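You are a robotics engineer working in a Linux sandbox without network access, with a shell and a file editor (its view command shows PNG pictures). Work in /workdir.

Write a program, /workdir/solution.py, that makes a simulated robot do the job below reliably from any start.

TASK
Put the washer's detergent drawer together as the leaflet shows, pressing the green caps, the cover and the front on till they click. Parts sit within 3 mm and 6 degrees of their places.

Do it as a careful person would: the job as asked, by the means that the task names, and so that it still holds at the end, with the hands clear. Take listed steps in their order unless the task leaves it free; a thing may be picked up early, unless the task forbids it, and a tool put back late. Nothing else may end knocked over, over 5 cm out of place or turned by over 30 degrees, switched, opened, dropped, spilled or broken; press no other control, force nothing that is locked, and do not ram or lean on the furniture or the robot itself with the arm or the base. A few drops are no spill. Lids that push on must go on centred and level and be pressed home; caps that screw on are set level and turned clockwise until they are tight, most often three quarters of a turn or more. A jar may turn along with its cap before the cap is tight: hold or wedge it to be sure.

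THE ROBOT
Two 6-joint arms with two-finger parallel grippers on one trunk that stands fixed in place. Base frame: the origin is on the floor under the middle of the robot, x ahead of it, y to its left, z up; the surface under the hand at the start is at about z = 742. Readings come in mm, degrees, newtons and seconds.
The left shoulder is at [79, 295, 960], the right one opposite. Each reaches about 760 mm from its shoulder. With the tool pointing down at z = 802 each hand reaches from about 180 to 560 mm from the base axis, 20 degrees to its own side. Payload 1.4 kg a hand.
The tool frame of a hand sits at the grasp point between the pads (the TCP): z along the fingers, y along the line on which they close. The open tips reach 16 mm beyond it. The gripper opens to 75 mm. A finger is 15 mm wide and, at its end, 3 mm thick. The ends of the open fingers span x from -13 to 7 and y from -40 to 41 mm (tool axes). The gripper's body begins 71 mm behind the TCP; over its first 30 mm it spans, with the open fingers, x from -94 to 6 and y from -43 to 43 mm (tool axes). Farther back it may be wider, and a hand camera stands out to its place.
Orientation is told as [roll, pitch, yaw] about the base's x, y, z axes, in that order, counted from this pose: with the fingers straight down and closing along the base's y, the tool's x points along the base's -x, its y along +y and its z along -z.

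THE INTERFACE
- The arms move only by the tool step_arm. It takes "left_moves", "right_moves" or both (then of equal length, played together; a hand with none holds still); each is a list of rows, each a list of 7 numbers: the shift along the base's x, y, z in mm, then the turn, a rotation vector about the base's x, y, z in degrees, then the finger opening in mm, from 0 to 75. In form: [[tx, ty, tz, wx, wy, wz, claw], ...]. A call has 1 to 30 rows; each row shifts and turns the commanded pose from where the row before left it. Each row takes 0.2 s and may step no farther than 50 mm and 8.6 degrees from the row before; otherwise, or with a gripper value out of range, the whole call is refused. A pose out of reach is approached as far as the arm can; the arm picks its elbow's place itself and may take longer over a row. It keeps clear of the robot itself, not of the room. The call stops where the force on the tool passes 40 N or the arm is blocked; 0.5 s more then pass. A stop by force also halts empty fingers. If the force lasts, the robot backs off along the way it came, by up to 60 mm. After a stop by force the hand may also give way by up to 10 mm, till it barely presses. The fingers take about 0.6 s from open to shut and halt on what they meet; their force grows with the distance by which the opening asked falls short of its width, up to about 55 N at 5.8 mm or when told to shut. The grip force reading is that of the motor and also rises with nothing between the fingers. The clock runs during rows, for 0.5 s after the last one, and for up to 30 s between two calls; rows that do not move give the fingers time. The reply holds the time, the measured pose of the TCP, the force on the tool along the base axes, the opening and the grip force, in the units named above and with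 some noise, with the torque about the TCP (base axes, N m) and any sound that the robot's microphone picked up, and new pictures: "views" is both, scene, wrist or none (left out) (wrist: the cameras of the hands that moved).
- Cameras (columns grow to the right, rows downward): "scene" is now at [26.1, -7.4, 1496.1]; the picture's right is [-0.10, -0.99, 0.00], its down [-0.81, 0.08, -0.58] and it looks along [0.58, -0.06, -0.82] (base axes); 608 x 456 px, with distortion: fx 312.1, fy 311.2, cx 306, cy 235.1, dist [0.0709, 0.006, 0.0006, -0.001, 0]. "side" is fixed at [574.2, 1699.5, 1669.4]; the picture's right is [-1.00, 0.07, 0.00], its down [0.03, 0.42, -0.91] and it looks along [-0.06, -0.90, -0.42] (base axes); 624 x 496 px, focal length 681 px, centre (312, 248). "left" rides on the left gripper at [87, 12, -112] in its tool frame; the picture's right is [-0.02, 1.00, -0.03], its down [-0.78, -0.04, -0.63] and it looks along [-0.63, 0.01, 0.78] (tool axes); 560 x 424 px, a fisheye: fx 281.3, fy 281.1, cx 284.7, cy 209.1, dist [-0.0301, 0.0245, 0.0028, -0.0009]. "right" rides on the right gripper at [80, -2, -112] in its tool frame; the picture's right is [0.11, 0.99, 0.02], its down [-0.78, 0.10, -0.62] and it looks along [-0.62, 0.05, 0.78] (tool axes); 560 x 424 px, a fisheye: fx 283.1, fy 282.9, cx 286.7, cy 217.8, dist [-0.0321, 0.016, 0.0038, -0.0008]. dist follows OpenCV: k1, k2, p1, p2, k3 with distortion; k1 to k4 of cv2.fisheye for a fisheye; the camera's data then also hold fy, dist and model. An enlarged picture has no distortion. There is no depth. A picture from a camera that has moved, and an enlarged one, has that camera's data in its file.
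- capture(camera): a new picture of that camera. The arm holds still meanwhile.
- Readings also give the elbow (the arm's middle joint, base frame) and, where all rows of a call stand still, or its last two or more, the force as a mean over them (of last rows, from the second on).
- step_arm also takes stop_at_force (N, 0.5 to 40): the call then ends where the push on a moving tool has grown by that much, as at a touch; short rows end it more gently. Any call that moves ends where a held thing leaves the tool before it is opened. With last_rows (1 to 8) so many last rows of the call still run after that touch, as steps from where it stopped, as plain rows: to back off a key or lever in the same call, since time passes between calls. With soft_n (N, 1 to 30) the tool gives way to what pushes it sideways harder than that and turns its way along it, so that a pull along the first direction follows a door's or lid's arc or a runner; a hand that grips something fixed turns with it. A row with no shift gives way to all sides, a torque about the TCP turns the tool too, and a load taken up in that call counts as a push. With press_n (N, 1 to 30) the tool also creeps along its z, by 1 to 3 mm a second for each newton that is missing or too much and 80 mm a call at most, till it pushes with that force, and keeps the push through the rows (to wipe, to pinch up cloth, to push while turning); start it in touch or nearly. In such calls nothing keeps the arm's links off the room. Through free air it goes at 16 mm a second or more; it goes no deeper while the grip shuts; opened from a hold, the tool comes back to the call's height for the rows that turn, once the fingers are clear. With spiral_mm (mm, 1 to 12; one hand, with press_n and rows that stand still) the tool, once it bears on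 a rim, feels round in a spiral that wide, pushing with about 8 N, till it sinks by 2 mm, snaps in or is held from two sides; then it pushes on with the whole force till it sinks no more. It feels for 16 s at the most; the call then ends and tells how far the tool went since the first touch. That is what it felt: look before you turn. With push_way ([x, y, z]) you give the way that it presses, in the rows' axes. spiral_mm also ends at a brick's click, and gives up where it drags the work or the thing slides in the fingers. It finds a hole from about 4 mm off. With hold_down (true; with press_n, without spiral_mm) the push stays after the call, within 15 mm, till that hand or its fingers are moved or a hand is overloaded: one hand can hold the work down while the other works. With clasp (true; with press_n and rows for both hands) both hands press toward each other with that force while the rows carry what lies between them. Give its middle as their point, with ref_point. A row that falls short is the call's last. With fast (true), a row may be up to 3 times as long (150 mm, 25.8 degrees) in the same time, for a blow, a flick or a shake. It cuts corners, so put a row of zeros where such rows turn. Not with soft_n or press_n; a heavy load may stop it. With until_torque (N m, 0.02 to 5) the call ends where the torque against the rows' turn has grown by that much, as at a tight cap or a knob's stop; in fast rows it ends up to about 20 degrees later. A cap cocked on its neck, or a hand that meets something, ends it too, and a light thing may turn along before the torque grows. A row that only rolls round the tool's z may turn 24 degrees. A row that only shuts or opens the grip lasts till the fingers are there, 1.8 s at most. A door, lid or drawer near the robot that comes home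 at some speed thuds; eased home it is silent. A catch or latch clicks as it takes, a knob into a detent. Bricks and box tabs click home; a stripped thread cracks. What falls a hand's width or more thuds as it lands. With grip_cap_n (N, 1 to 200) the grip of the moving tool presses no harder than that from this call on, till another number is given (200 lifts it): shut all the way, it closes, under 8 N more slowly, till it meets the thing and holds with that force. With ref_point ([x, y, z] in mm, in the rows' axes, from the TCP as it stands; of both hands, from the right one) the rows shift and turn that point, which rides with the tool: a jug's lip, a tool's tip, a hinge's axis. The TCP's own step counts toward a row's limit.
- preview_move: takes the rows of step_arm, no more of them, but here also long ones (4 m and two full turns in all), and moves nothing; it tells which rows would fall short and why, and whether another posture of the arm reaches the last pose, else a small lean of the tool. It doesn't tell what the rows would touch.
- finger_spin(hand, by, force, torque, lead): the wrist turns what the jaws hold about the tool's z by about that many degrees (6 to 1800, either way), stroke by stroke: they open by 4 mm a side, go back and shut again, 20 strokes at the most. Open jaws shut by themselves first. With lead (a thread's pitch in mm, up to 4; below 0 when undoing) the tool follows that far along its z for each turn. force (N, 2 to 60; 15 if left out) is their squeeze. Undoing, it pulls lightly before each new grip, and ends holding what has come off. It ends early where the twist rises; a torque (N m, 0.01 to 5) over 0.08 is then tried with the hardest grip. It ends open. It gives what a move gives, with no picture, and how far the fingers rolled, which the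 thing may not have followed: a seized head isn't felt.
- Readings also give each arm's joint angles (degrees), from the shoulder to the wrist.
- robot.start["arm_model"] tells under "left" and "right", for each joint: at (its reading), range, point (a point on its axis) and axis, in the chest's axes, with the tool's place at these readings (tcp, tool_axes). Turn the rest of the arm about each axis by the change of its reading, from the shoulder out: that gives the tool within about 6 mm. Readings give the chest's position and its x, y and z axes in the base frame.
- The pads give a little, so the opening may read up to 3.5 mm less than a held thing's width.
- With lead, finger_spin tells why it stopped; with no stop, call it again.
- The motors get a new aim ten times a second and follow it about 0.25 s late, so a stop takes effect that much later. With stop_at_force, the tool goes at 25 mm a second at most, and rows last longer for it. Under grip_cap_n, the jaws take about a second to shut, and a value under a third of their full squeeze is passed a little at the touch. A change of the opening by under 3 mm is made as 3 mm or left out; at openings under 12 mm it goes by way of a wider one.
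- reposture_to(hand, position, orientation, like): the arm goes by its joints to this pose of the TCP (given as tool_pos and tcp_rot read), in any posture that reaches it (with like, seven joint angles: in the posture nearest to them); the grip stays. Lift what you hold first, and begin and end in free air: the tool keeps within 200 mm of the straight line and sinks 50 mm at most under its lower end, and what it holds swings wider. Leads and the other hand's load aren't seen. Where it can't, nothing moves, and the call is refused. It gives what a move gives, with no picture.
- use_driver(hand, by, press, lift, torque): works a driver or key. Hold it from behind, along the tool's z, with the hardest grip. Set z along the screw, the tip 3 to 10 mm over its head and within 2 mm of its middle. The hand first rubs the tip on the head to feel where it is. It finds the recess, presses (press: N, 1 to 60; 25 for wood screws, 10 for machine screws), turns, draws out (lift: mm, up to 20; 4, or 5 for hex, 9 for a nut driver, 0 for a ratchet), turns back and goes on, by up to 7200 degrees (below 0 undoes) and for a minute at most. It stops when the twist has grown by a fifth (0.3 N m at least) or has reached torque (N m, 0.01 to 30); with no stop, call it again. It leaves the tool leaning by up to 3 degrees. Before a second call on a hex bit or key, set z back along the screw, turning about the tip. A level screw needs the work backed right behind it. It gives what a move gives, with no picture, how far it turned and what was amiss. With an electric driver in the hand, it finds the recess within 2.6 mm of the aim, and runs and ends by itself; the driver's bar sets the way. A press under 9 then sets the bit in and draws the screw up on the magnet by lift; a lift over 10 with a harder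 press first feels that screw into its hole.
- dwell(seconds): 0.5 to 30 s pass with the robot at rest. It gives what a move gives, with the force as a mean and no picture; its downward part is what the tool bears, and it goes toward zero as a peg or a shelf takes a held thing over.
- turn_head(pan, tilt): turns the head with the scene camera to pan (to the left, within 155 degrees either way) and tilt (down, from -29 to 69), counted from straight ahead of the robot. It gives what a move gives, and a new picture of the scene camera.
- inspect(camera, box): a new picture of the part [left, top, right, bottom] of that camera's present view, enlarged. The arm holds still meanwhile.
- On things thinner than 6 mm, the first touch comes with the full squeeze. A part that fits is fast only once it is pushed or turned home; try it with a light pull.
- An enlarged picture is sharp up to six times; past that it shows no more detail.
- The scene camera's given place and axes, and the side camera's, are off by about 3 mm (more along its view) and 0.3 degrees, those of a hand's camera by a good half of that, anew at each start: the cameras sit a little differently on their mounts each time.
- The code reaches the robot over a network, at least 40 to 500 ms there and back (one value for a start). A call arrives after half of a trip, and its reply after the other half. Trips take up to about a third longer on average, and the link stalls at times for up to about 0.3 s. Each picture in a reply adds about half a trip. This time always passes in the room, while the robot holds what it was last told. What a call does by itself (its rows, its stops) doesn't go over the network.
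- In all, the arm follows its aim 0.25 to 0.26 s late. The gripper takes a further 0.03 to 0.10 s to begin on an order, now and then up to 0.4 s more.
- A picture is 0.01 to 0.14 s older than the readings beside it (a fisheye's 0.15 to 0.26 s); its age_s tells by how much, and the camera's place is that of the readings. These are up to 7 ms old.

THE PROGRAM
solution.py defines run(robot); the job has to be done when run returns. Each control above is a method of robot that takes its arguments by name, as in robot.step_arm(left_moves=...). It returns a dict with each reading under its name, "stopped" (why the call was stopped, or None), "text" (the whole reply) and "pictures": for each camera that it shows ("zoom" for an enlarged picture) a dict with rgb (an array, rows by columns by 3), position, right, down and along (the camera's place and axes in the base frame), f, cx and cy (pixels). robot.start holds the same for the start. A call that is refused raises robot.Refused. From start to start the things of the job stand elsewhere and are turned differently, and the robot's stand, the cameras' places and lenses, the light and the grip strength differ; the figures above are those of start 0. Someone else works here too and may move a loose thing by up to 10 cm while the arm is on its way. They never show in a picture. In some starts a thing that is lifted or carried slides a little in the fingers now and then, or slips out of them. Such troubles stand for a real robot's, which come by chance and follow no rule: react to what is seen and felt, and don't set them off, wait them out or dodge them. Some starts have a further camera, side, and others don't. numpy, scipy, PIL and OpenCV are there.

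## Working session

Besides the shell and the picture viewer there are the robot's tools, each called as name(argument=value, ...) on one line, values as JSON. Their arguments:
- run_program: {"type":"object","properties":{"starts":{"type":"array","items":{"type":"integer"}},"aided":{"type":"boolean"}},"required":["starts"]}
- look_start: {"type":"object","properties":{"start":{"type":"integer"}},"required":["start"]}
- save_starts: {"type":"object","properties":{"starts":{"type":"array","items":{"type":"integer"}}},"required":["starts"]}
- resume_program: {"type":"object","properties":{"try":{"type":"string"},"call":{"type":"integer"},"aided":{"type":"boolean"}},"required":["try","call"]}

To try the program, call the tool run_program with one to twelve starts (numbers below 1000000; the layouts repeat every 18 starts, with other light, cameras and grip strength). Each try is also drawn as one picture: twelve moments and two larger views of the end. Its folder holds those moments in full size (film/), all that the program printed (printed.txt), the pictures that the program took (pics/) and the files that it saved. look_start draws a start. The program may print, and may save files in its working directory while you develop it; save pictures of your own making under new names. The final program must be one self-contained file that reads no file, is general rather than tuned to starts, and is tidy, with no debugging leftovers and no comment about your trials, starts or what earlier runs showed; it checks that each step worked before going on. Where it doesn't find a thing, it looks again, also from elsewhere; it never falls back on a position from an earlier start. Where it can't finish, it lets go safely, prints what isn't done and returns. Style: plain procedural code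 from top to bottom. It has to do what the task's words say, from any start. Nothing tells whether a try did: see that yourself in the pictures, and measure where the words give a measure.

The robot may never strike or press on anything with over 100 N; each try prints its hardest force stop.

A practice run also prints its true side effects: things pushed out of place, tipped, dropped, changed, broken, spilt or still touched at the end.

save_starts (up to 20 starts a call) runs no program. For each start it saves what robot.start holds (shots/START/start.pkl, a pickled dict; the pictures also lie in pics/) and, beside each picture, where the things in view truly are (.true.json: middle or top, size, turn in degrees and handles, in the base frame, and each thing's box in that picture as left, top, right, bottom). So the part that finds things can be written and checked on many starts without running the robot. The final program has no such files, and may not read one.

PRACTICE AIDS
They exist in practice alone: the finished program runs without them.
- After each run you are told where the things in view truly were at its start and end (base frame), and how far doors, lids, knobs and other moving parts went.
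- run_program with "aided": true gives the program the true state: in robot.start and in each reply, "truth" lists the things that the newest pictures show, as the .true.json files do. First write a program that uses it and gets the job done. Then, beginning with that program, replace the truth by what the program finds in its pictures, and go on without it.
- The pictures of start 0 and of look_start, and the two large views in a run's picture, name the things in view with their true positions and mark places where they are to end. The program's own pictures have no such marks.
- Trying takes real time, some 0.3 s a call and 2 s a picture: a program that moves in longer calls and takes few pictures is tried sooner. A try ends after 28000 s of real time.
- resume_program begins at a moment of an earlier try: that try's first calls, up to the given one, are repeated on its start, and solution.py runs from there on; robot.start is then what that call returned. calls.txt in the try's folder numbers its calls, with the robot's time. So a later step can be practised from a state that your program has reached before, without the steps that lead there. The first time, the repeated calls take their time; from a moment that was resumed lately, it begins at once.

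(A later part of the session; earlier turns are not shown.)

```bash
cd /workdir && cat src/e_look.py
```

```text
# ---------------------------------------------------------------- looking

SEEN = 0.5  # the share of a part's edges that must be found in a hand camera's picture
FOUND = 0.62  # and in the scene camera's
SURE = 0.8  # with this share, no other place needs to be considered


def zoom(camera, points, margin=10):
    """An enlarged picture that shows these world points with a margin in mm."""
    lens = S.lenses[camera]
    local = apply(inv(where(camera + " camera")), points)
    uv = pixels(lens, local[local[:, 2] > 10])
    frame = np.array(lens["rgb"].shape[1::-1])
    half = np.ptp(uv, axis=0) / 2 + margin * lens["f"] / np.median(np.linalg.norm(local, axis=1))
    shape = frame / frame[0] if camera == "scene" else np.ones(2)
    half = np.clip(np.max(half / shape), frame[0] / 12, 170) * shape
    middle = np.clip((uv.min(0) + uv.max(0)) / 2, half, frame - half)
    reply = S.robot.inspect(camera=camera, box=[int(v) for v in np.r_[middle - half, middle + half]])
    return dict(reply["pictures"]["zoom"], eye=where(camera + " camera"))


def corners_of(name, T=None):
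    return apply(where(name) if T is None else T, PARTS[name].model.corners * S.scale)


def middle_of(name, T=None):
    return apply(where(name) if T is None else T, PARTS[name].model.bounds.mean(0) * S.scale)


def known_parts():
    return [name for name in PARTS if name in S.frames]


def rides_on(name, other):
    parent = S.frames[name][0]
    return parent == other or parent != "world" and rides_on(parent, other)


def body_in(camera, name):
    M = inv(where(camera + " camera")) @ where(name)
    if name in HANDS:
        return hand_model(round(S.arms[name].opening), name != camera), M, 1.0
    return PARTS[name].model, M, S.scale


def blockers(camera, name):
    """The other bodies that may hide some of this one from the camera."""
    def cone(body):
        middle = apply(body[1], body[0].bounds.mean(0) * body[2])
        ratio = size(np.ptp(body[0].bounds, axis=0)) / 2 / size(middle)
        return unit(middle), np.arcsin(ratio) if ratio < 1 else np.pi

    axis, angle = cone(body_in(camera, name))
    bodies = [body_in(camera, other) for other in (*HANDS, *known_parts()) if other != name]
    return [body for body in bodies if np.arccos(min(1, cone(body)[0] @ axis)) < angle + cone(body)[1]]


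def wobble(name):
    """How far a part may be tilted from the way it is expected to lie. The plates can lean in their holders."""
    return 5 if name in S.fallen else 2.5 if name in S.frames and name in ("gate", "front") else 0.3


def usual_doubt(name):
    """How far a frame may have strayed against its parent since it was last seen."""
    parent = S.frames[name][0]
    if name in HANDS:
        return 2 * reading_error(name, S.arms[name].read)[1]
    if name not in PARTS:
        return spread(0.02, 0.005)
    if parent in HANDS:
        return spread((3, 1, 3), (2.5, 5, 1.5))
    if parent == "world":
        return spread((1.5, 1.5, 0.7), (wobble(name), wobble(name), 1))
    return spread((0.5, 0.5, 1), 0.7)


def wide_doubt(name):
    """The same if it has been pushed, or has slid in the fingers."""
    if name in PARTS and S.frames[name][0] == "world":
        return spread((5, 5, 2), (2 * wobble(name), 2 * wobble(name), 4))
    return usual_doubt(name) * (3 if name in HANDS else 7)


def relation(nodes, a, b):
    """How b's pose in a's frame, and the scale, change with the world poses of the nodes."""
    J = np.zeros((7, 6 * len(nodes) + 1))
    J[6, -1] = b not in HANDS or a == "world"
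    back = where(a)[:3, :3].T
    for name, sign in ((a, -1), (b, 1)):
        if name != "world":
            k = 6 * nodes.index(name)
            J[:6, k:k + 6] = sign * np.kron(np.eye(2), back)
            if name == a:
                J[:3, k + 3:k + 6] = back @ np.radians(np.cross(np.eye(3), where(b)[:3, 3] - where(a)[:3, 3]))
    return J


def adjust(nodes, ties):
    """Move the nodes to agree best with all ties, and give their covariance.

    A tie is (a, b, pose of b in a, scale, H, g): normal equations for a change from that pose."""
    for _ in range(3):
        normal, pull = 0, 0
        for a, b, relative, scale, H, g in ties:
            J = relation(nodes, a, b)
            change = np.r_[diff(inv(where(a)) @ where(b), relative), 100 * (S.scale - scale) * J[6, -1]]
            normal, pull = normal + J.T @ H @ J, pull + J.T @ (g - H @ change)
        step = np.linalg.solve(normal, pull)
        moved = {name: nudge(where(name), step[6 * k:6 * k + 6]) for k, name in enumerate(nodes)}
        for name in nodes:
            parent = S.frames[name][0]
            S.frames[name] = parent, inv(moved.get(parent, np.eye(4))) @ moved[name]
        S.scale += step[-1] / 100
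    return np.linalg.inv(normal)


def with_growth(doubt, percent=0.001):
    full = np.diag(np.full(7, float(percent) ** 2))
    full[:6, :6] = doubt
    return full


def associate(pictures, order, nodes, priors):
    """Tie bodies to cameras one by one; each tie narrows down the search for the next.

    order lists (least share, camera, body). Gives the shares of the ties, and the nodes' covariance."""
    fits, ties, shares = {}, {}, {}

    def tie(camera, name, body, width):
        scan = scan_edges(pictures[camera], body, blockers(camera, name), 6)
        if scan:
            H, g, shares[camera, name] = match(scan, np.zeros(7), width)
            ties[camera, name] = camera + " camera", name, body[1], body[2], H, g

    covariance = adjust(nodes, priors)
    for least, camera, name in order:
        if (camera, name) in ties:
            continue
        J, expected = relation(nodes, camera + " camera", name), body_in(camera, name)
        doubt = J @ covariance @ J.T + with_growth(spread(0.7, 0.4))
        tries = int(np.clip(np.trace(doubt[:3, :3]) ** 0.5 / 2, 1, 8))
        fits.setdefault((camera, name), []).append(fit(pictures[camera], expected, doubt, blockers(camera, name), tries))
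        for found, body in sorted(fits[camera, name], key=lambda result: -result[0]):
            change = diff(body[1], expected[1])
            if found > least and change @ np.linalg.solve(doubt[:6, :6], change) < 28:
                tie(camera, name, body, 1)
                covariance = adjust(nodes, priors + list(ties.values()))
                break
    for width in (1.5, 1, 1):
        for camera, name in list(ties):
            tie(camera, name, body_in(camera, name), width)
        covariance = adjust(nodes, priors + list(ties.values()))
    return shares, covariance


def register(pictures, names, doubts=None, growth=0.001):
    """Fit the named bodies in all pictures at once, and update them and the hands.

    Gives for each the best share of its edges that a picture showed."""
    nodes = []
    for name in [camera + " camera" for camera in pictures] + list(names):
        while name != "world" and name not in nodes:
            nodes.append(name)
            name = S.frames[name][0]
    priors = []
    for name in nodes:
        doubt = with_growth(doubts[name] if name in (doubts or {}) else usual_doubt(name), growth * len(nodes) ** 0.5)
        priors.append((S.frames[name][0], name, S.frames[name][1], S.scale, np.linalg.inv(doubt), np.zeros(7)))
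    pairs = [(camera, name) for name in names for camera in pictures]
    frames, scale, suspects, outcomes = S.frames, S.scale, [], []
    # A false fit shuts out true ones. So while a pair is left over, the weakest fit is put off till last.
    for _ in range(3):
        S.frames, S.scale = dict(frames), scale
        order = [(least, *pair) for least in (SURE, 0.7, 0.6, SEEN) for pair in pairs if pair not in suspects]
        shares, covariance = associate(pictures, order + [(SEEN, *pair) for pair in suspects], nodes, priors)
        outcomes.append((shares, covariance, S.frames, S.scale))
        left_over = [len(visible_edges(pictures[camera], body_in(camera, name), blockers(camera, name))[0])
                     for camera, name in pairs if (camera, name) not in shares]
        if len(shares) < 3 or max(left_over, default=0) < 80:
            break
        suspects.append(min(set(shares) - set(suspects), key=shares.get))
    shares, covariance, S.frames, S.scale = max(outcomes, key=lambda outcome: sum(outcome[0].values()))
    for hand in {camera for camera, name in shares if name in PARTS and S.frames[name][0] != camera}:
        k = 6 * nodes.index(hand)
        learn_error(hand, where(hand), covariance[k:k + 6, k:k + 6])
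    return {name: max(shares.get((camera, name), 0) for camera in pictures) for name in names}


def fit_in_scene(picture, name, T, doubt, growth=0.001):
    """Fit a part near a world pose: (share found, pose, scale)."""
    eye = picture["eye"]
    back = np.kron(np.eye(2), eye[:3, :3].T)
    poses = {other: T @ inv(where(name)) @ where(other) if rides_on(other, name) else where(other) for other in known_parts()}
    others = [(PARTS[other].model, inv(eye) @ P, S.scale) for other, P in poses.items()
              if other != name and size(middle_of(other, P) - middle_of(name, T)) < 150]
    found, (_, M, scale) = fit(picture, (PARTS[name].model, inv(eye) @ T, S.scale),
                               with_growth(back @ doubt @ back.T, growth), others)
    return found * in_frame(picture, corners_of(name, M)).all(), eye @ M, scale


def confirm(camera, name, T, doubt, growth):
    """Look closely for a part near T: (share found, pose, scale)."""
    picture = zoom(camera, corners_of(name, T), 25)
    fits = [fit_in_scene(picture, name, T @ turned(turn), doubt, growth) for turn in (0, *PARTS[name].twins) * 2]
    return max(fits, key=lambda result: result[0])


def survey_pictures(camera="scene", strips=(0, 360, -360)):
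    """Overlapping enlarged pictures of the table, in strips round these values of y."""
    return {y: zoom(camera, box((220, 740), (y - 250, y + 250), [S.table + 20]), 0) for y in strips}


def search(name, pictures, doubt, growth):
    """Seek a part all over the table. Gives the likeliest poses."""
    spec = PARTS[name]
    step = min(12, 700 / size(np.ptp(spec.model.bounds, axis=0)))
    yaws = np.arange(S.rng.uniform(0, step), 360 / len(spec.turns), step)
    stances = [turned(yaw, (0, 0, S.table + 2)) for yaw in yaws]
    taken = [middle_of(other) for other in known_parts() if other not in (name, "shell") and not rides_on(other, name)]
    fits = [fit_in_scene(picture, name, T, doubt, growth) for y, picture in pictures.items()
            for T in sweep(picture, name, stances, product(range(230, 740, 60), range(y - 150, y + 151, 60)))]
    places = []
    for found, T, _ in sorted(fits, key=lambda result: -result[0]):
        if found > 0.5 and all(size(middle_of(name, T) - middle) > 12 for middle in taken):
            taken.append(middle_of(name, T))
            places.append(T)
    return places[:4]


def locate(name, rise=2.0, growth=0.001, pictures=None):
    """Find a loose part: where it was last, else anywhere in the scene camera's view, else from the hands."""
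    rise, least = (4, max(FOUND, S.shares[name] - 0.15)) if name in S.fallen else (rise, FOUND)

    def doubt(camera):
        return spread((rise + 2, rise + 2, rise), (wobble(name), wobble(name), 4)) + (camera in HANDS) * spread(5, 1.5)

    def places():
        if name in S.frames:
            yield "scene", where(name)
        yield from product(["scene"], search(name, pictures or survey_pictures(), doubt("scene"), growth))
        for hand, side in zip(HANDS, (1, -1)):
            if best[0] < least and not S.arms[hand].holds:
                S.arms[hand].claw = 75
                travel(hand, pose((300, 200 * side, S.table + 290), DOWN))
                views = survey_pictures(hand, (60 * side, 360 * side))
                yield from product([hand], search(name, views, doubt(hand), growth))

    park_both()
    best = 0, None, None
    for camera, T in places():
        best = max(best, confirm(camera, name, T, doubt(camera), growth), key=lambda result: result[0])
        if best[0] > min(SURE, S.shares.get(name, 1) - 0.05):
            break
    if best[0] < least:
        raise Setback(f"the {name} was not found")
    S.shares[name], S.frames[name], S.scale = max(best[0], 0.72), ("world", best[1]), best[2]


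def free_table(without):
    """A function that tells how far points (x, y) lie from anything that isn't bare table."""
    picture = zoom("scene", box((170, 620), (-350, 350), [S.table]), 0)
    xs, ys = np.arange(170, 620, 2), np.arange(-350, 350, 2)
    eye = inv(where("scene camera"))
    grid = pixels(picture, apply(eye, box(xs, ys, [S.table]))).reshape(len(xs), len(ys), 2).astype(np.float32)
    colour = cv2.GaussianBlur(features(picture), (0, 0), 1)
    top = cv2.remap(colour, grid, None, cv2.INTER_LINEAR)
    unlike = top - np.median(top[30:130], (0, 1))
    edge = np.hypot(*(np.linalg.norm(g, axis=2) for g in np.gradient(top, axis=(0, 1))))
    taken = (np.linalg.norm(unlike * [0.4, 1, 1], axis=2) > 0.17) | (edge > 0.07)
    ignored = np.zeros(colour.shape[:2], np.uint8)
    cv2.fillConvexPoly(ignored, cv2.convexHull(pixels(picture, apply(eye, corners_of(without))).astype(np.int32)), 1)
    taken &= cv2.dilate(cv2.remap(ignored, grid, None, cv2.INTER_NEAREST), np.ones((11, 11))) == 0
    taken[[0, -1]] = taken[:, [0, -1]] = True
    room = 2 * cv2.distanceTransform((~taken).astype(np.uint8), cv2.DIST_L2, 5)

    def room_at(points):
        cells = np.clip((np.atleast_2d(points)[:, :2] - [xs[0], ys[0]]) / 2, 0, np.array(room.shape) - 1).astype(int)
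        return room[cells[:, 0], cells[:, 1]].min()

    return room_at
```

```bash
cd /workdir && cat src/f_plan.py
```

```text
# ---------------------------------------------------------------- planning

def clearance(points, without=None):
    """How far these world points stay from the table and from the parts that stand on it."""
    room = points[:, 2].min() - S.table
    for name in known_parts():
        model = PARTS[name].model
        if name != without and S.frames[name][0] not in HANDS:
            local = apply(inv(where(name)), points) / S.scale
            local = local[np.all((local > model.bounds[0] - 15) & (local < model.bounds[1] + 15), 1)]
            room = min(room, distance_to(model, local).min() if len(local) else 15)
    return room


def clear_of_trunk(points):
    """Whether these points keep off the robot's mast, its shoulders and the plate that carries them."""
    x, y, z = points.T
    shoulders = min(np.linalg.norm(points - arm.base, axis=1).min() for arm in S.arms.values())
    return shoulders > 80 and not np.any((np.hypot(x, y) < 130) | (x < 172) & (z < 905))


def grips(name):
    """The ways to grip a part, each with the pose of the pads' middle in the part's frame."""
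    for (middle, axis, width, slant), flip, lean in product(PARTS[name].holds, (0, 180), range(-56, 57, 7)):
        axes = rot([0, 0, flip + 90 * (axis == 0)]) @ DOWN @ rot([0, lean, 0])
        yield SimpleNamespace(pads=pose(np.multiply(middle, S.scale), axes), width=width * S.scale,
                              slant=slant, lean=abs(lean))


def station(hand, name, grip, T, picking):
    """The best way to have a gripped part at T: its cost, the part's turn, the tool's pose in the
    part's frame, and how far the fingers can open there. None if there is no way."""
    ways = []
    for turn, slant in product(PARTS[name].turns, range(-grip.slant, grip.slant + 1, 2) if picking else [0]):
        tool = turned(turn) @ grip.pads @ pose(axes=rot([slant, 0, 0])) @ pose((0, 0, -10))
        if (T @ tool)[2, 2] > -0.45 or joint_room(joint_angles(hand, T @ tool)) < -10:
            continue
        motors = for_motors(hand, T @ tool)
        q = joint_angles(hand, motors)
        room = min(joint_room(q), joint_room(joint_angles(hand, raised(motors, 50))) + 6)
        if room > 3 and clear_of_trunk(arm_cloud(hand, motors)):
            ways.append((abs(slant) + slant ** 2 / 10 + 0.3 * grip.lean + 0.02 * abs(q[5]) + max(0, 18 - room) ** 2 / 6, turn, slant, tool))
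    best = None
    for cost, turn, slant, tool in sorted(ways, key=lambda way: way[0]):
        for gap, penalty in ((20, 0), (14, 3), (8, 8), (5, 16)) if picking else ((10, 0), (7, 2), (4, 6)):
            if best and cost + penalty >= best.cost:
                break
            opening = min(75, round(grip.width + gap))
            cloud = apply(T @ tool, hand_model(opening).cloud)
            room = min(clearance(np.vstack([cloud + (0, 0, z) for z in (0, 12, 30)]), name),
                       distance_to(PARTS[name].model, apply(inv(T), cloud) / S.scale).min() * 4)
            total = cost + penalty + max(0, 6 - room) ** 2
            if room > 0.5 and not (best and total >= best.cost):
                best = SimpleNamespace(cost=total, turn=turn, slant=slant, tool=tool, opening=opening)
    return best


def plan_carry(name, start, end):
    """The best hand and grip to take a part from one pose to another, or None."""
    best = None
    for grip, hand in product(sorted(grips(name), key=lambda grip: grip.lean), HANDS):
        if best and best.cost < 1.2 * grip.lean:
            break
        pick = station(hand, name, grip, start, True)
        put = pick and station(hand, name, grip, end, False)
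        if put:
            across = max(0, -np.sign(S.arms[hand].base[1]) * start[1, 3]) / 10
            cost = pick.cost + put.cost + 0.6 * grip.lean + across
            if not best or cost < best.cost:
                best = SimpleNamespace(cost=cost, hand=hand, grip=grip, pick=pick, put=put, end=end)
    return best


def seat_of(name, shell=None):
    """The world pose that a part is to have, on the shell as it stands or as given."""
    spec = PARTS[name]
    if shell is None:
        under = where(spec.on)
    else:
        under = shell if spec.on == "shell" else seat_of(spec.on, shell)
    return under @ pose(np.multiply(spec.seat, S.scale))


def plan_bench():
    """Where to set the shell so that both arms can work on it, and how to take it there."""
    room_at = free_table("shell")
    outline = PARTS["shell"].model.cloud * S.scale
    plans = []
    for yaw in (45, 225, 30, 210, 60, 240):
        spots = []
        for x, y in product(range(300, 431, 10), range(-90, 91, 15)):
            T = turned(yaw, (x, y, S.table))
            room = room_at(np.vstack([apply(T, outline), corners_of("front", seat_of("front", T))]))
            spots.append((np.hypot(x - 345, y) / 5 + max(0, 30 - room) ** 2 / 6 + abs(yaw % 180 - 45) / 2, T))
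        cost, T = min(spots, key=lambda spot: spot[0])
        if plans and cost > min(plan.cost for plan in plans):
            continue
        plan = plan_carry("shell", where("shell"), T)
        if plan:
            later = [plan_carry(name, where(name), seat_of(name, T)) for name in ("cover", "front")]
            plan.cost = cost + plan.cost / 3 + sum(each.cost if each else 150 for each in later)
            plans.append(plan)
    if not plans:
        raise Setback("the shell is out of reach")
    return min(plans, key=lambda plan: plan.cost)


def bare_spot(room_at, side):
    spots = box(range(260, 461, 20), side * np.arange(120, 321, 20), [S.table])
    return min(spots, key=lambda p: size(p[:2] - (340, 230 * side)) + 5 * max(0, 90 - room_at(p)))


def plan_restage(name):
    """A place on the bare table from which the part can be taken to its seat, and the way there."""
    room_at = free_table(name)
    plans = []
    for side in (1, -1):
        spot = bare_spot(room_at, side)
        for yaw in range(0, 360 // len(PARTS[name].turns), 30):
            T = turned(yaw, spot)
            plan = room_at(corners_of(name, T)) > 8 and plan_carry(name, where(name), T)
            if plan:
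                onward = plan_carry(name, T, seat_of(name))
                plan.cost = plan.cost / 3 + (onward.cost if onward else 200) + size(spot - where(name)[:3, 3]) / 30
                plans.append(plan)
    if not plans:
        raise Setback(f"the {name} cannot be gripped where it lies")
    return min(plans, key=lambda plan: plan.cost)


def plan_lay_aside(hand):
    """A place on the bare table for the part that this hand holds."""
    name = S.arms[hand].holds
    spot = bare_spot(free_table(name), np.sign(S.arms[hand].base[1]))
    end = max((turned(yaw, spot) for yaw in ROUND), key=lambda T: joint_room(joint_angles(hand, T @ inv(S.frames[name][1]))))
    return SimpleNamespace(hand=hand, end=end, put=SimpleNamespace(turn=0))


def plan_watch(hand, name, T, tool):
    """A pose from which this hand's camera sees a part at T while the other hand is at tool."""
    target, mount = middle_of(name, T), S.frames[hand + " camera"][1]
    other = OTHER[hand]
    other_sight = unit(target - (tool @ S.frames[other + " camera"][1])[:3, 3])
    busy = np.vstack([arm_cloud(other, raised(tool, height)) for height in (0, 50, 100)])
    cloud = hand_model(75).cloud[::4]
    options = []
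    for yaw, lean, aside, distance in product(range(0, 360, 15), (15, 28, 40, 52), (-0.5, 0, 0.5), (250, 300, 360)):
        axes = rot([0, 0, yaw]) @ rot([0, -lean, 0]) @ DOWN
        sight = axes @ unit(np.array([-0.3, aside, 1]))
        post = pose(target - distance * sight - axes @ mount[:3, 3], axes)
        nearest, _, lowest = apply(post, cloud).min(0)
        if nearest > 70 and lowest > S.table + 85 and joint_room(joint_angles(hand, post)) > 8:
            across = size(np.cross(sight, other_sight))
            options.append((across - distance / 600 - abs(sight[2] + 0.58), post))
    best = -np.inf, None
    for merit, post in sorted(options, key=lambda option: -option[0]):
        if merit + 1.5 < best[0]:
            break
        if gap_between(arm_cloud(hand, post), busy) < 76 or not clear_of_trunk(arm_cloud(hand, for_motors(hand, post))):
            continue
        back = inv(post @ mount)
        body = PARTS[name].model, back @ T, S.scale
        others = [(hand_model(75, False), back @ post, 1.0), (hand_model(round(S.arms[other].opening)), back @ tool, 1.0)]
        shown, whole = (len(visible_edges(S.lenses[hand], body, hiding, 200)[0]) for hiding in (others, ()))
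        merit += 1.5 * shown / max(whole, 1)
        if merit > best[0] and route(hand, post, 90):
            best = merit, post
    return best[1]
```

```bash
cd /workdir && cat src/g_job.py
```

```text
# ---------------------------------------------------------------- the steps

def look(hands, names, doubts=None, growth=0.001, margin=10):
    """Measure these parts or fingers with the cameras of these hands; all of them must show."""
    for least in (SEEN, FOUND):
        pictures = {}
        for hand in hands:
            points = [apply(where(name), box((-38, 7), (-46, 46), (-22, 16))) if name in HANDS else corners_of(name)
                      for name in names]
            pictures[hand] = zoom(hand, np.vstack(points), margin)
        missing = [name for name, share in register(pictures, names, doubts, growth).items() if share < least]
        if not missing:
            return
        doubts = {**(doubts or {}), **{name: wide_doubt(name) for name in (*hands, *missing)}}
        margin += 25
    raise Setback(f"the {missing[0]} is not where it was expected")


def watch(hand, name, T, tool):
    """Bring the other hand to watch this one at work, if it can. Gives the hands that see the work."""
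    post = plan_watch(OTHER[hand], name, T, tool)
    if post is None:
        return [hand]
    S.arms[OTHER[hand]].claw = 75
    travel(OTHER[hand], post, give_way=False)
    return [OTHER[hand], hand]


def calibrate():
    """Find how the cameras sit on the hands, the parts' size and the table's height."""
    for hand in HANDS:
        look([hand], [hand], {hand + " camera": spread(3.5, 0.2)})
    locate("shell", 8, 1.5)
    hand = HANDS[int(where("shell")[1, 3] < 0)]
    outward = unit(middle_of("shell")[:2] - S.arms[hand].base[:2])
    over = turned(np.degrees(np.arctan2(outward[1], outward[0])), middle_of("shell") + (*(-70 * outward), 90))
    over = over @ pose(axes=rot([0, -18, 0]) @ DOWN)
    travel(hand, over)
    look([hand], ["shell"], margin=40)
    hands = watch(hand, "shell", raised(where("shell"), 45), over)
    look(hands[:1], ["shell"], margin=50)
    guess = S.scale
    look(hands, ["shell", hand], {hand: spread(6, 1) for hand in HANDS}, 2)
    # The fingers have shown the true size, and so how far the shell is from the scene camera.
    farther = pose((S.scale / guess - 1) * (where("shell") - where("scene camera"))[:3, 3])
    for name in ("shell", *HANDS):
        S.frames[name] = "world", farther @ where(name)
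    for arm in S.arms.values():
        arm.sightings = []
    S.table = where("shell")[2, 3]
    look(hands, ["shell"])
    seen = where("shell")
    locate("shell")
    if size(diff(where("shell"), seen)) > 7:
        raise Setback("the shell has been moved")
    S.calibrated = True


def survey():
    """Find all the loose parts."""
    park_both()
    pictures = survey_pictures()
    for name in STEPS:
        if name not in S.frames:
            locate(name, pictures=pictures)


def unjam(hand, plate, held):
    """A far plate is gripped aslant and binds in its holder. Set it upright again, and for that
    draw it nearer; its tray comes along, by 28 mm in all."""
    inward = -plate[:3, 1] * [1, 1, 0] * np.sign(plate[:3, 1] @ (plate[:3, 3] - S.arms[hand].base))
    draw, S.tray_room = pose(inward * S.tray_room), 0
    shift(hand, draw @ raised(plate, 1) @ held, 3)
    for name in known_parts():
        if name in ("gate", "front") and size(diff(where(name), plate)[:3]) < 100:
            S.frames[name] = "world", draw @ where(name)


def pick(name, plan):
    """Grip a part and lift it a little."""
    hand, arm = plan.hand, S.arms[plan.hand]
    arm.claw = 75
    travel(hand, aloft(hand, where(name) @ plan.pick.tool, 90))
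    look([hand], [name], margin=35)
    arm.claw = max(plan.pick.opening, 40)
    ease(hand, where(name) @ plan.pick.tool, [34])
    look([hand], [name])
    arm.claw = plan.pick.opening
    goal = where(name) @ plan.pick.tool
    ease(hand, goal, (29, 22, 10, 4))
    arm.claw = min(arm.claw, plan.grip.width + 8)
    for _ in range(5):
        if not -2 < diff(where(hand), goal)[2] < 1:
            ease(hand, goal, [-0.5])
    set_claw(hand, 0, grip_cap_n=45 if plan.grip.width > 12 else 200)
    held = pose((0, 0, 10)) @ inv(plan.grip.pads)
    if abs(plan.pick.slant) > 6:
        unjam(hand, where(name) @ turned(plan.pick.turn), held)
    if not -4.5 < arm.opening - plan.grip.width < 3 or arm.opening < 0.5:
        set_claw(hand, plan.pick.opening, grip_cap_n=200)
        raise Setback(f"the fingers missed the {name}")
    arm.holds, arm.grasp, arm.put = name, arm.opening, plan.put
    S.frames[name] = hand, held
    S.fallen.discard(name)
    shift(hand, raised(where(hand), 25 + abs(plan.pick.slant)), 5)
    look([hand], [name])


def release(hand, opening):
    arm = S.arms[hand]
    name, arm.holds = arm.holds, None
    attach(name, "world")
    set_claw(hand, opening, grip_cap_n=200)
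    arm.lag = arm.lag * [1, 1, 0, 1, 1, 1]
    shift(hand, raised(where(hand), 35), 6)


def lower(hand, goal, force):
    """Go down toward the goal until the load pushes with this force, then ease off. Gives the height still missing."""
    if not shift(hand, raised(goal, -5 - 2 * force), 4, may_stop=True, stop_at_force=force)["stopped"]:
        shift(hand, raised(goal, where(hand)[2, 3] - goal[2, 3] - 2), 15)
    return where(hand)[2, 3] - goal[2, 3]


def set_down(name, plan, height=90):
    """Stand the held part on the table."""
    hand = plan.hand
    goal = plan.end @ turned(plan.put.turn) @ inv(S.frames[name][1])
    travel(hand, raised(goal, 20), height)
    ease(hand, goal, (12, 5, 0, -3))
    release(hand, S.arms[hand].opening + 16)


def move_shell():
    plan = plan_bench()
    pick("shell", plan)
    goal = plan.end @ inv(S.frames["shell"][1])
    low_way = swing_path(plan.hand, aloft(plan.hand, where(plan.hand), 30), aloft(plan.hand, goal, 30))
    set_down("shell", plan, 30 if all(clearance(apply(T, load_cloud(plan.hand))) > 6 for T in low_way) else 80)
    locate("shell", 4)


def thread(hand, mouth):
    """Ease the held part into the mouth of its seat. If it lands on the rim, circle till it sinks in."""
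    arm = S.arms[hand]
    for height in (8, 5, 2.5, 1.5, 1):
        ease(hand, mouth, [height])
        if height < 3 and size(diff(where(hand), mouth)[:2]) < 0.9:
            break
    inside = for_motors(hand, raised(mouth, -6.5))
    for k, radius in enumerate((0, 1.5, 2, 2.5, 3.5, 4.5)):
        drift = 0
        for start in (110 * k, 110 * k + 180):
            arc = [nudge(inside, arm.lag + np.r_[rot([0, 0, a]) @ (radius, 0, 0), 0, 0, radius / 4 * np.sin(np.radians(2 * a))])
                   for a in range(start, start + 181, 30)]
            drive(hand, [raised(arc[0], 8 * (0 < radius < 3)), *arc], 2)
            if diff(where(hand), mouth)[2] < -3.5:
                return True
            drift = drift + diff(arm.read, inside) * [0.4, 0.4, 0, 0.3, 0.3, 0.3]
        arm.lag = arm.lag - drift
    return False


def off_seat(name):
    """How far a part's middle is shifted from its place, and how far the part is turned."""
    turn = min((diff(where(name) @ turned(turn), seat_of(name))[3:] for turn in PARTS[name].turns), key=size)
    return np.r_[middle_of(name) - middle_of(name, seat_of(name)), turn]


def insert(hand):
    """Bring the held part over its place, line it up by sight, and push it home."""
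    arm = S.arms[hand]
    name, spec = arm.holds, PARTS[arm.holds]
    names = list(dict.fromkeys(["shell", spec.on, name]))

    def seat():
        return seat_of(name) @ turned(arm.put.turn)

    def goal():
        return seat() @ inv(S.frames[name][1])

    entry = spec.entry * S.scale
    travel(hand, aloft(hand, goal(), 80))
    hands = watch(hand, name, raised(seat(), entry), goal())
    look(hands, names, margin=20)
    for _ in range(3):
        ease(hand, goal(), [height for height in (66, 56) if entry + 16 < height < off_seat(name)[2]] + [entry + 13])
        look(hands, names)
        if thread(hand, raised(goal(), entry)):
            shift(hand, raised(goal(), entry - 8), 3)
            look(hands, names)
            if size(off_seat(name)[:2]) < 2.5:
                break
        shift(hand, raised(where(hand), 20), 5)
        arm.lag = np.zeros(6)
    else:
        raise Setback(f"the {name} does not go in")
    clicks = S.clicks
    for force in (14, 22, 30, 37):
        left = lower(hand, goal(), force)
        if S.clicks > clicks if spec.clicks else left < 3.5:
            break
    else:
        look(hands, names)
        if off_seat(name)[2] > 1.2:
            raise Setback(f"the {name} does not go home")
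    release(hand, arm.put.opening)
    if S.clicks > clicks:
        S.frames[name] = spec.on, pose(np.multiply(spec.seat, S.scale))
    look(hands, names, {"shell": spread((2.5, 2.5, 0.5), (0.3, 0.3, 1)), name: spread((1, 1, 3), 1)})
    if S.clicks == clicks and (size(off_seat(name)[:3]) > 4 or size(off_seat(name)[3:5]) > 6):
        raise Setback(f"the {name} is not in its place")
    attach(name, spec.on)


def fit_part(name):
    if S.frames[name][0] == "world" and (PARTS[name].clicks or size(off_seat(name)[:3]) > 3):
        plan = plan_carry(name, where(name), seat_of(name))
        if not plan:
            locate(name)
            plan = plan_restage(name)
            pick(name, plan)
            set_down(name, plan)
            raise Setback(f"the {name} had to be set down for a new grip")
        pick(name, plan)
    if S.frames[name][0] in HANDS:
        insert(S.frames[name][0])
    # Once the cover holds the cups, the shell and all that is in it are seen as one body.
    fitted = STEPS[:STEPS.index(name) + 1]
    if "cover" in fitted:
        PARTS["shell"].model = shell_with([other for other in fitted if "cup" not in other])
        S.frames = {other: frame for other, frame in S.frames.items() if other not in fitted}
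    else:
        attach(name, PARTS[name].on)


def let_go():
    """Set down what the hands hold, on a bare part of the table, and take them out of the way."""
    park_both()
    for hand, arm in S.arms.items():
        if arm.holds:
            set_down(arm.holds, plan_lay_aside(hand))
            park(hand)


def persist(step, *names):
    """Try a step on these parts until it works. After a setback, forget what the hands learnt
    during it, and find the parts and the shell anew."""
    learnt = {hand: (arm.sightings, arm.weights) for hand, arm in S.arms.items()}
    for attempt in range(8):
        try:
            if attempt:
                for hand, arm in S.arms.items():
                    arm.sightings, arm.weights = learnt[hand] if attempt < 5 else ([], None)
                if attempt % 3 == 0 or not names:
                    let_go()
                for name in ("shell", *names) if S.calibrated else ():
                    if S.frames[name][0] == "world":
                        locate(name)
            return step(*names)
        except (Setback, S.robot.Refused) as setback:
            trouble = setback
    raise Setback(trouble)


def begin(robot):
    start = robot.start
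    PARTS["shell"].model = shell_with([])
    vars(S).update(robot=robot, rng=np.random.default_rng(0), frames={}, shares={}, scale=0.975, table=742.0, clicks=0,
                   calibrated=False, fallen=set(), tray_room=28, arms={hand: new_arm(start, hand) for hand in HANDS}, lenses=dict(start["pictures"]))
    for hand in HANDS:
        S.frames[hand + " camera"] = hand, inv(S.arms[hand].read) @ camera_pose(S.lenses[hand])
    reply = robot.turn_head(pan=0, tilt=55)
    S.lenses["scene"] = reply["pictures"]["scene"]
    S.frames["scene camera"] = "world", camera_pose(S.lenses["scene"])
    take_readings(reply)


def run(robot):
    begin(robot)
    to_do = list(STEPS)
    try:
        for step in (calibrate, survey, move_shell):
            persist(step)
        while to_do:
            persist(fit_part, to_do[0])
            del to_do[0]
    except Setback as setback:
        print(f"Stopped because {setback}. Not fitted: {', '.join(to_do)}.")
    try:
        let_go()
    except (Setback, robot.Refused) as setback:
        print(f"The hands may not be clear: {setback}.")
```

```bash
cd /workdir && cat mk.sh; cat dev/inject.py; cat dev/tail.py; cat dev/ed.py; cat dev/regs.py; cat lg.sh; ls runs | tail -20
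```

```text
#!/bin/bash
cd /workdir
if [ "$1" = final ]; then cat src/[a-z]_*.py > solution.py; else cat src/[a-z]_*.py dev/tail.py > solution.py; fi
python3 -c "import solution" && wc -l solution.py
_D.blind = {'front', 'bleach cup'}; _D.restage = {'front', 'cover', 'sieve'}; _D.stuck = {'second cap': 3}
_c0, _p0, _i0 = confirm, plan_carry, insert
def confirm(cam, name, *a):
    r = _c0(cam, name, *a)
    return (r[0] * 0.5, *r[1:]) if cam == 'scene' and name in _D.blind and name not in S.frames else r
def plan_carry(name, *a):
    import sys
    if name in _D.restage and sys._getframe(1).f_code.co_name == 'fit_part': _D.restage.remove(name); return None
    return _p0(name, *a)
def insert(hand):
    n = S.arms[hand].holds
    if _D.stuck.get(n): _D.stuck[n] -= 1; raise Setback('injected')
    return _i0(hand)


# ================= DEV TAIL =================
import os as _os, time as _time, pickle as _pickle, json as _json, traceback as _tb, functools as _ft
np.set_printoptions(precision=1, suppress=True, linewidth=220, floatmode='fixed')
_D = SimpleNamespace(n=0, log=None, rec=[], depth=0, t=0, k=0, truth={}, dir='.', t0=_time.time())
_TN = {'detergent drawer shell': 'shell', 'liquid gate': 'gate', 'powder sieve': 'sieve', 'cup cover': 'cover', 'drawer front': 'front'}
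def _log(*a):
    print(f"[{_D.n:3d} {_D.t:5.0f}s]" + ' ' * _D.depth, *a, file=_D.log, flush=True)
def _p6(T): return np.r_[T[:3, 3], Rotation.from_matrix(T[:3, :3]).as_euler('xyz', degrees=True)]
class _Proxy:
    def __init__(s, r): s.r = r; s.start = r.start; s.Refused = r.Refused; s.f = open(_D.dir + '/replies.pkl', 'wb'); s.dump('start', {}, r.start)
    def dump(s, name, k, rep):
        r = dict(rep); r['pictures'] = {c: {**{a: b for a, b in p.items() if a != 'features'}, 'rgb': cv2.imencode('.png', np.asarray(p['rgb']))[1]} for c, p in rep.get('pictures', {}).items()}
        _pickle.dump((name, k, r), s.f); s.f.flush()
    def __getattr__(s, name):
        def call(**k):
            rep = getattr(s.r, name)(**k); _D.n += 1; _D.t = rep.get('t', _D.t); s.dump(name, k, rep)
            if rep.get('truth'): _D.truth = rep['truth']
            if name == 'step_arm':
                h = 'left' if 'left_moves' in k else 'right'
                extra = [l for l in rep['text'].splitlines() if not l.startswith(('stops so far', 't:', 'left_', 'right_', 'chest', 'head', 'left joints', 'right joints'))]
                opt = {a: b for a, b in k.items() if 'moves' not in a}
                rows = np.array(k[h + '_moves'])
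                _log('  .', h[0], len(rows), rows[:, :3].sum(0), 'at', np.array(rep[h + '_tool_pos']), 'F', np.array(rep[h + '_wrist_force']), 'o', rep[h + '_opening'], rep[h + '_finger_force'], opt or '', ('!! ' + ' | '.join(extra)) if extra else '')
            return rep
        return call
def _draw(pic, bodies):
    im = np.asarray(pic['rgb']).copy(); im = cv2.resize(im, None, fx=1.5, fy=1.5, interpolation=cv2.INTER_CUBIC)
    for (b, o), col in zip(bodies, [(255, 0, 255), (255, 255, 0), (0, 255, 255), (255, 0, 0), (0, 255, 0)] * 3):
        e, p, _ = visible_edges(pic, b, o)
        if len(p):
            for u, v in pixels(pic, p) * 1.5 - 0.5: cv2.circle(im, (int(u * 16), int(v * 16)), 14, col, -1, cv2.LINE_AA, 4)
    return im
def _save(tag, ims):
    _D.k += 1; h = max(i.shape[0] for i in ims)
    f = f'{_D.dir}/o{_D.n:03d}_{tag.replace(" ", "")}.jpg'
    cv2.imwrite(f, np.hstack([np.pad(i, ((0, h - i.shape[0]), (0, 0), (0, 0))) for i in ims])[..., ::-1], [1, 88]); return _os.path.basename(f)
def _wrap(name, after=None, before=None):
    if name not in globals(): return
    f = globals()[name]
    @_ft.wraps(f)
    def g(*a, **k):
        t = _time.process_time()
        if before: before(*a, **k)
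        if not after: _log('>', name, *[S.arms[x].holds if name == 'insert' else x for x in a if isinstance(x, (str, int, float))])
        _D.depth += 1
        try: r = f(*a, **k)
        except Setback as e:
            if not getattr(e, 'told', 0): _log('SETBACK', name, e); e.told = 1
            raise
        finally: _D.depth -= 1
        if after: after(r, f'({_time.process_time() - t:.1f}s)', *a, **k)
        return r
    globals()[name] = g
def _before_reg(pictures, names, *a, **k): _pickle.dump((_D.n, list(pictures), (names, *a), {k: v for k, v in vars(S).items() if k not in ('robot', 'lenses')}), open(_D.dir + '/regs.pkl', 'ab')); _D.was = {n: where(n) for n in S.frames}; _D.rel = {n: S.frames[n][1] for n in S.frames}
def _after_reg(r, dt, pictures, names, *a, **k):
    f = _save(names[-1], [_draw(p, [(body_in(c, n), blockers(c, n)) for n in names]) for c, p in pictures.items()])
    _log('REG', list(pictures), {n: round(float(v), 2) for n, v in r.items()}, f'scale {S.scale:.4f}', f, dt)
    for n in dict.fromkeys([*pictures, *names]):
        if n in HANDS: _log('     ', n, 'moved', diff(where(n), _D.was[n]), 'err', diff(where(n), S.arms[n].read), *(['mount', diff(S.frames[n + ' camera'][1], _D.rel[n + ' camera'])] if n in names else []))
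        elif n in PARTS:
            s = ['     ', n, _p6(where(n)), 'moved', diff(S.frames[n][1], _D.rel[n])]
            if n != 'shell' and PARTS[n].on in S.frames and size(diff(where(n), seat_of(n))[:2]) < 30: s += ['VS SEAT', _p6(inv(seat_of(n)) @ where(n))]
            _log(*s)
def _after_fis(r, dt, picture, name, *a, **k): _D.fits.append((r, picture))
def _before_conf(*a, **k): _D.pre = [round(float(f[0][0]), 2) for f in _D.fits]; _D.fits = []
def _after_conf(r, dt, cam, name, *a, **k):
    (found, T, sc), pic = max(_D.fits, key=lambda f: f[0][0])
    f = _save(name, [_draw(pic, [((PARTS[name].model, inv(pic['eye']) @ T, sc), ())])])
    _log('CONFIRM', name, cam, sorted(_D.pre)[::-1][:5], [round(float(f[0][0]), 2) for f in _D.fits], _p6(T), f'{sc:.3f}', f, dt); _D.fits = []
_D.fits = []
def _show(plan):
    return plan and f"{plan.hand} cost {plan.cost:.0f} lean {plan.grip.lean} w {plan.grip.width:.0f} pick {plan.pick.cost:.0f}/{plan.pick.opening} put {plan.put.cost:.0f}/{plan.put.opening} end {_p6(plan.end)}"
def _checkpoint(*a, **k):
    st = {k: v for k, v in vars(S).items() if k != 'robot'}
    _pickle.dump(st, open(f'{_D.dir}/state{_D.n}.pkl', 'wb'))
_wrap('register', _after_reg, _before_reg); _wrap('fit_in_scene', _after_fis); _wrap('confirm', _after_conf, _before_conf)
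for _n in ('plan_bench', 'plan_restage'): _wrap(_n, lambda r, dt, *a, _n=_n, **k: _log(_n, _show(r), dt))
_wrap('plan_watch', lambda r, dt, h, *a, **k: _log('plan_watch', None if r is None else (r[:3, 3], joint_angles(h, r)), dt))
_wrap('lower', lambda r, dt, *a, **k: _log('lower ->', r))
_wrap('search', lambda r, dt, n, *a, **k: _log('search', n, len(r), dt))
_wrap('pick', None, lambda n, plan, *a, **k: _log('PLAN', _show(plan)))
for _n in ('calibrate', 'locate', 'set_down', 'insert', 'release', 'press', 'let_go', 'unjam', 'check_seat', 'push_home'): _wrap(_n)
for _n in ('survey', 'move_shell', 'fit_part'): _wrap(_n, None, _checkpoint)
def _after_shift(r, dt, hand, *a, **k):
    if getattr(_D, 'mouth', None) is not None: _D.trace.append(diff(where(hand), _D.mouth)[[0, 1, 2, 5]])
def _before_thread(hand, mouth, *a): _D.mouth = mouth; _D.trace = []
def _after_thread(r, dt, *a): _D.mouth = None; _log('THREAD', r, len(_D.trace), *[t for t in _D.trace[2:]])
_wrap('drive', _after_shift); _wrap('thread', _after_thread, _before_thread)
def _inject(hand):
    arm = S.arms[hand]; name = arm.holds
    if name in _D.drops:
        _D.drops.remove(name); r = np.random.default_rng()
        g = aloft(hand, seat_of(name) @ turned(arm.put.turn) @ inv(S.frames[name][1]), 80)
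        way = route(hand, g, 90) or (park(OTHER[hand], False), route(hand, g, 90))[1]
        drive(hand, way[:int(len(way) * r.uniform(0.35, 0.8))]); _log('INJECTED DROP', name, _p6(where(name)))
        drive(hand, [nudge(arm.aim, np.r_[0, 0, 0, r.normal(0, _D.tilt, 2), 0])])
        set_claw(hand, arm.opening + 14); set_claw(hand, 0)
_D.drops = []; _D.tilt = 5
if _os.path.exists('/workdir/dev/inject.py'): exec(open('/workdir/dev/inject.py').read())
_wrap('insert', lambda *a, **k: None, _inject)
_run = run
def run(robot):
    _D.log = open(_D.dir + '/log.txt', 'w')
    robot = _Proxy(robot)
    try:
        if robot.start.get('t', 1) > 0.5:
            cfg = {}; exec(open('/workdir/dev/resume.py').read(), globals())
            resume(robot)
        else: _run(robot)
    except BaseException as e:
        _log(_tb.format_exc()); print(_tb.format_exc()[-700:])
    _log(f'END cpu {_time.process_time():.0f}s wall {_time.time() - _D.t0:.0f}s'); print(f'calls {_D.n} cpu {_time.process_time():.0f}s wall {_time.time() - _D.t0:.0f}s')
def _load(robot, folder, n):
    vars(S).update(_pickle.load(open(f'/workdir/runs/{folder}/state{n}.pkl', 'rb')), robot=robot); _D.n = n
def sub(p,*pairs):
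    p=p if p.startswith('/') else '/workdir/src/'+p; s=open(p).read()
    for a,b in zip(pairs[::2],pairs[1::2]):
        assert a in s,(p,a); s=s.replace(a,b)
    open(p,'w').write(s)
def func(p,name,new):
    """replace a top-level function"""
    import re
    p='/workdir/src/'+p; s=open(p).read()
    i=s.index('def '+name+'('); m=re.search(r'\n\n\n(?=\S|$)',s[i:]); j=i+m.end() if m else len(s)
    open(p,'w').write(s[:i]+(new.strip('\n')+('\n\n\n' if m else '\n') if new else '')+s[j:])
from replay import *
import copy,time
def records(folder):
    f=open(f'/workdir/runs/{folder}/regs.pkl','rb'); out=[]
    while True:
        try: out.append(pickle.load(f))
        except Exception: return out
def setup(R,rec):
    i,cams,a,st=rec; vars(S).update(copy.deepcopy(st)); X._D.n=i
    return {c:dict(dec(R[i-len(cams)+1+k][2])['pictures']['zoom'],eye=where(c+' camera')) for k,c in enumerate(cams)},a
if __name__=='__main__':
    R=replies(sys.argv[1])
    for rec in records(sys.argv[1]):
        if str(rec[0]) in sys.argv[2:]:
            pics,a=setup(R,rec); X.register(pics,*a)
#!/bin/bash
# lg.sh run [from [to]] : condensed log ; V=1 also moves ; V=2 also hand errors
f=$(ls -d /workdir/runs/$1* | head -1)/log.txt
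awk -v a=${2:-0} -v b=${3:-99999} '{s=$0; sub(/^\[ */,"",s); n=s+0; if (substr($0,1,1)!="[" || (n>=a && n<=b)) print}' $f | sed 's/  */ /g; s/\[ /[/g; s/^\[\([0-9]*\) [0-9]*s\]/\1/; s/-0\.0/0/g; s/\b0\.0\b/0/g' | { if [ -z "$V" ]; then grep -v '^[0-9]* \. [lr] [^!]*$'; else cat; fi; } | { if [ "$V" != 2 ]; then grep -v '^[0-9]* \(left\|right\) moved'; else cat; fi; } | sed "s/; the commanded pose now lies on the row's line, as far along as the tool got//; s/: the force on the tool changed by as much as was asked//; s/ scale [0-9.]* o[0-9]*_[a-z]*.jpg//" | cut -c1-${W:-260}
021_start57
021_start59
021_start63
021_start65
022_start1001
022_start66
022_start67
022_start68
022_start69
022_start70
022_start72
022_start75
022_start77
022_start81
022_start83
022_start88
023_start58
023_start59
023_start65
023_start71
```

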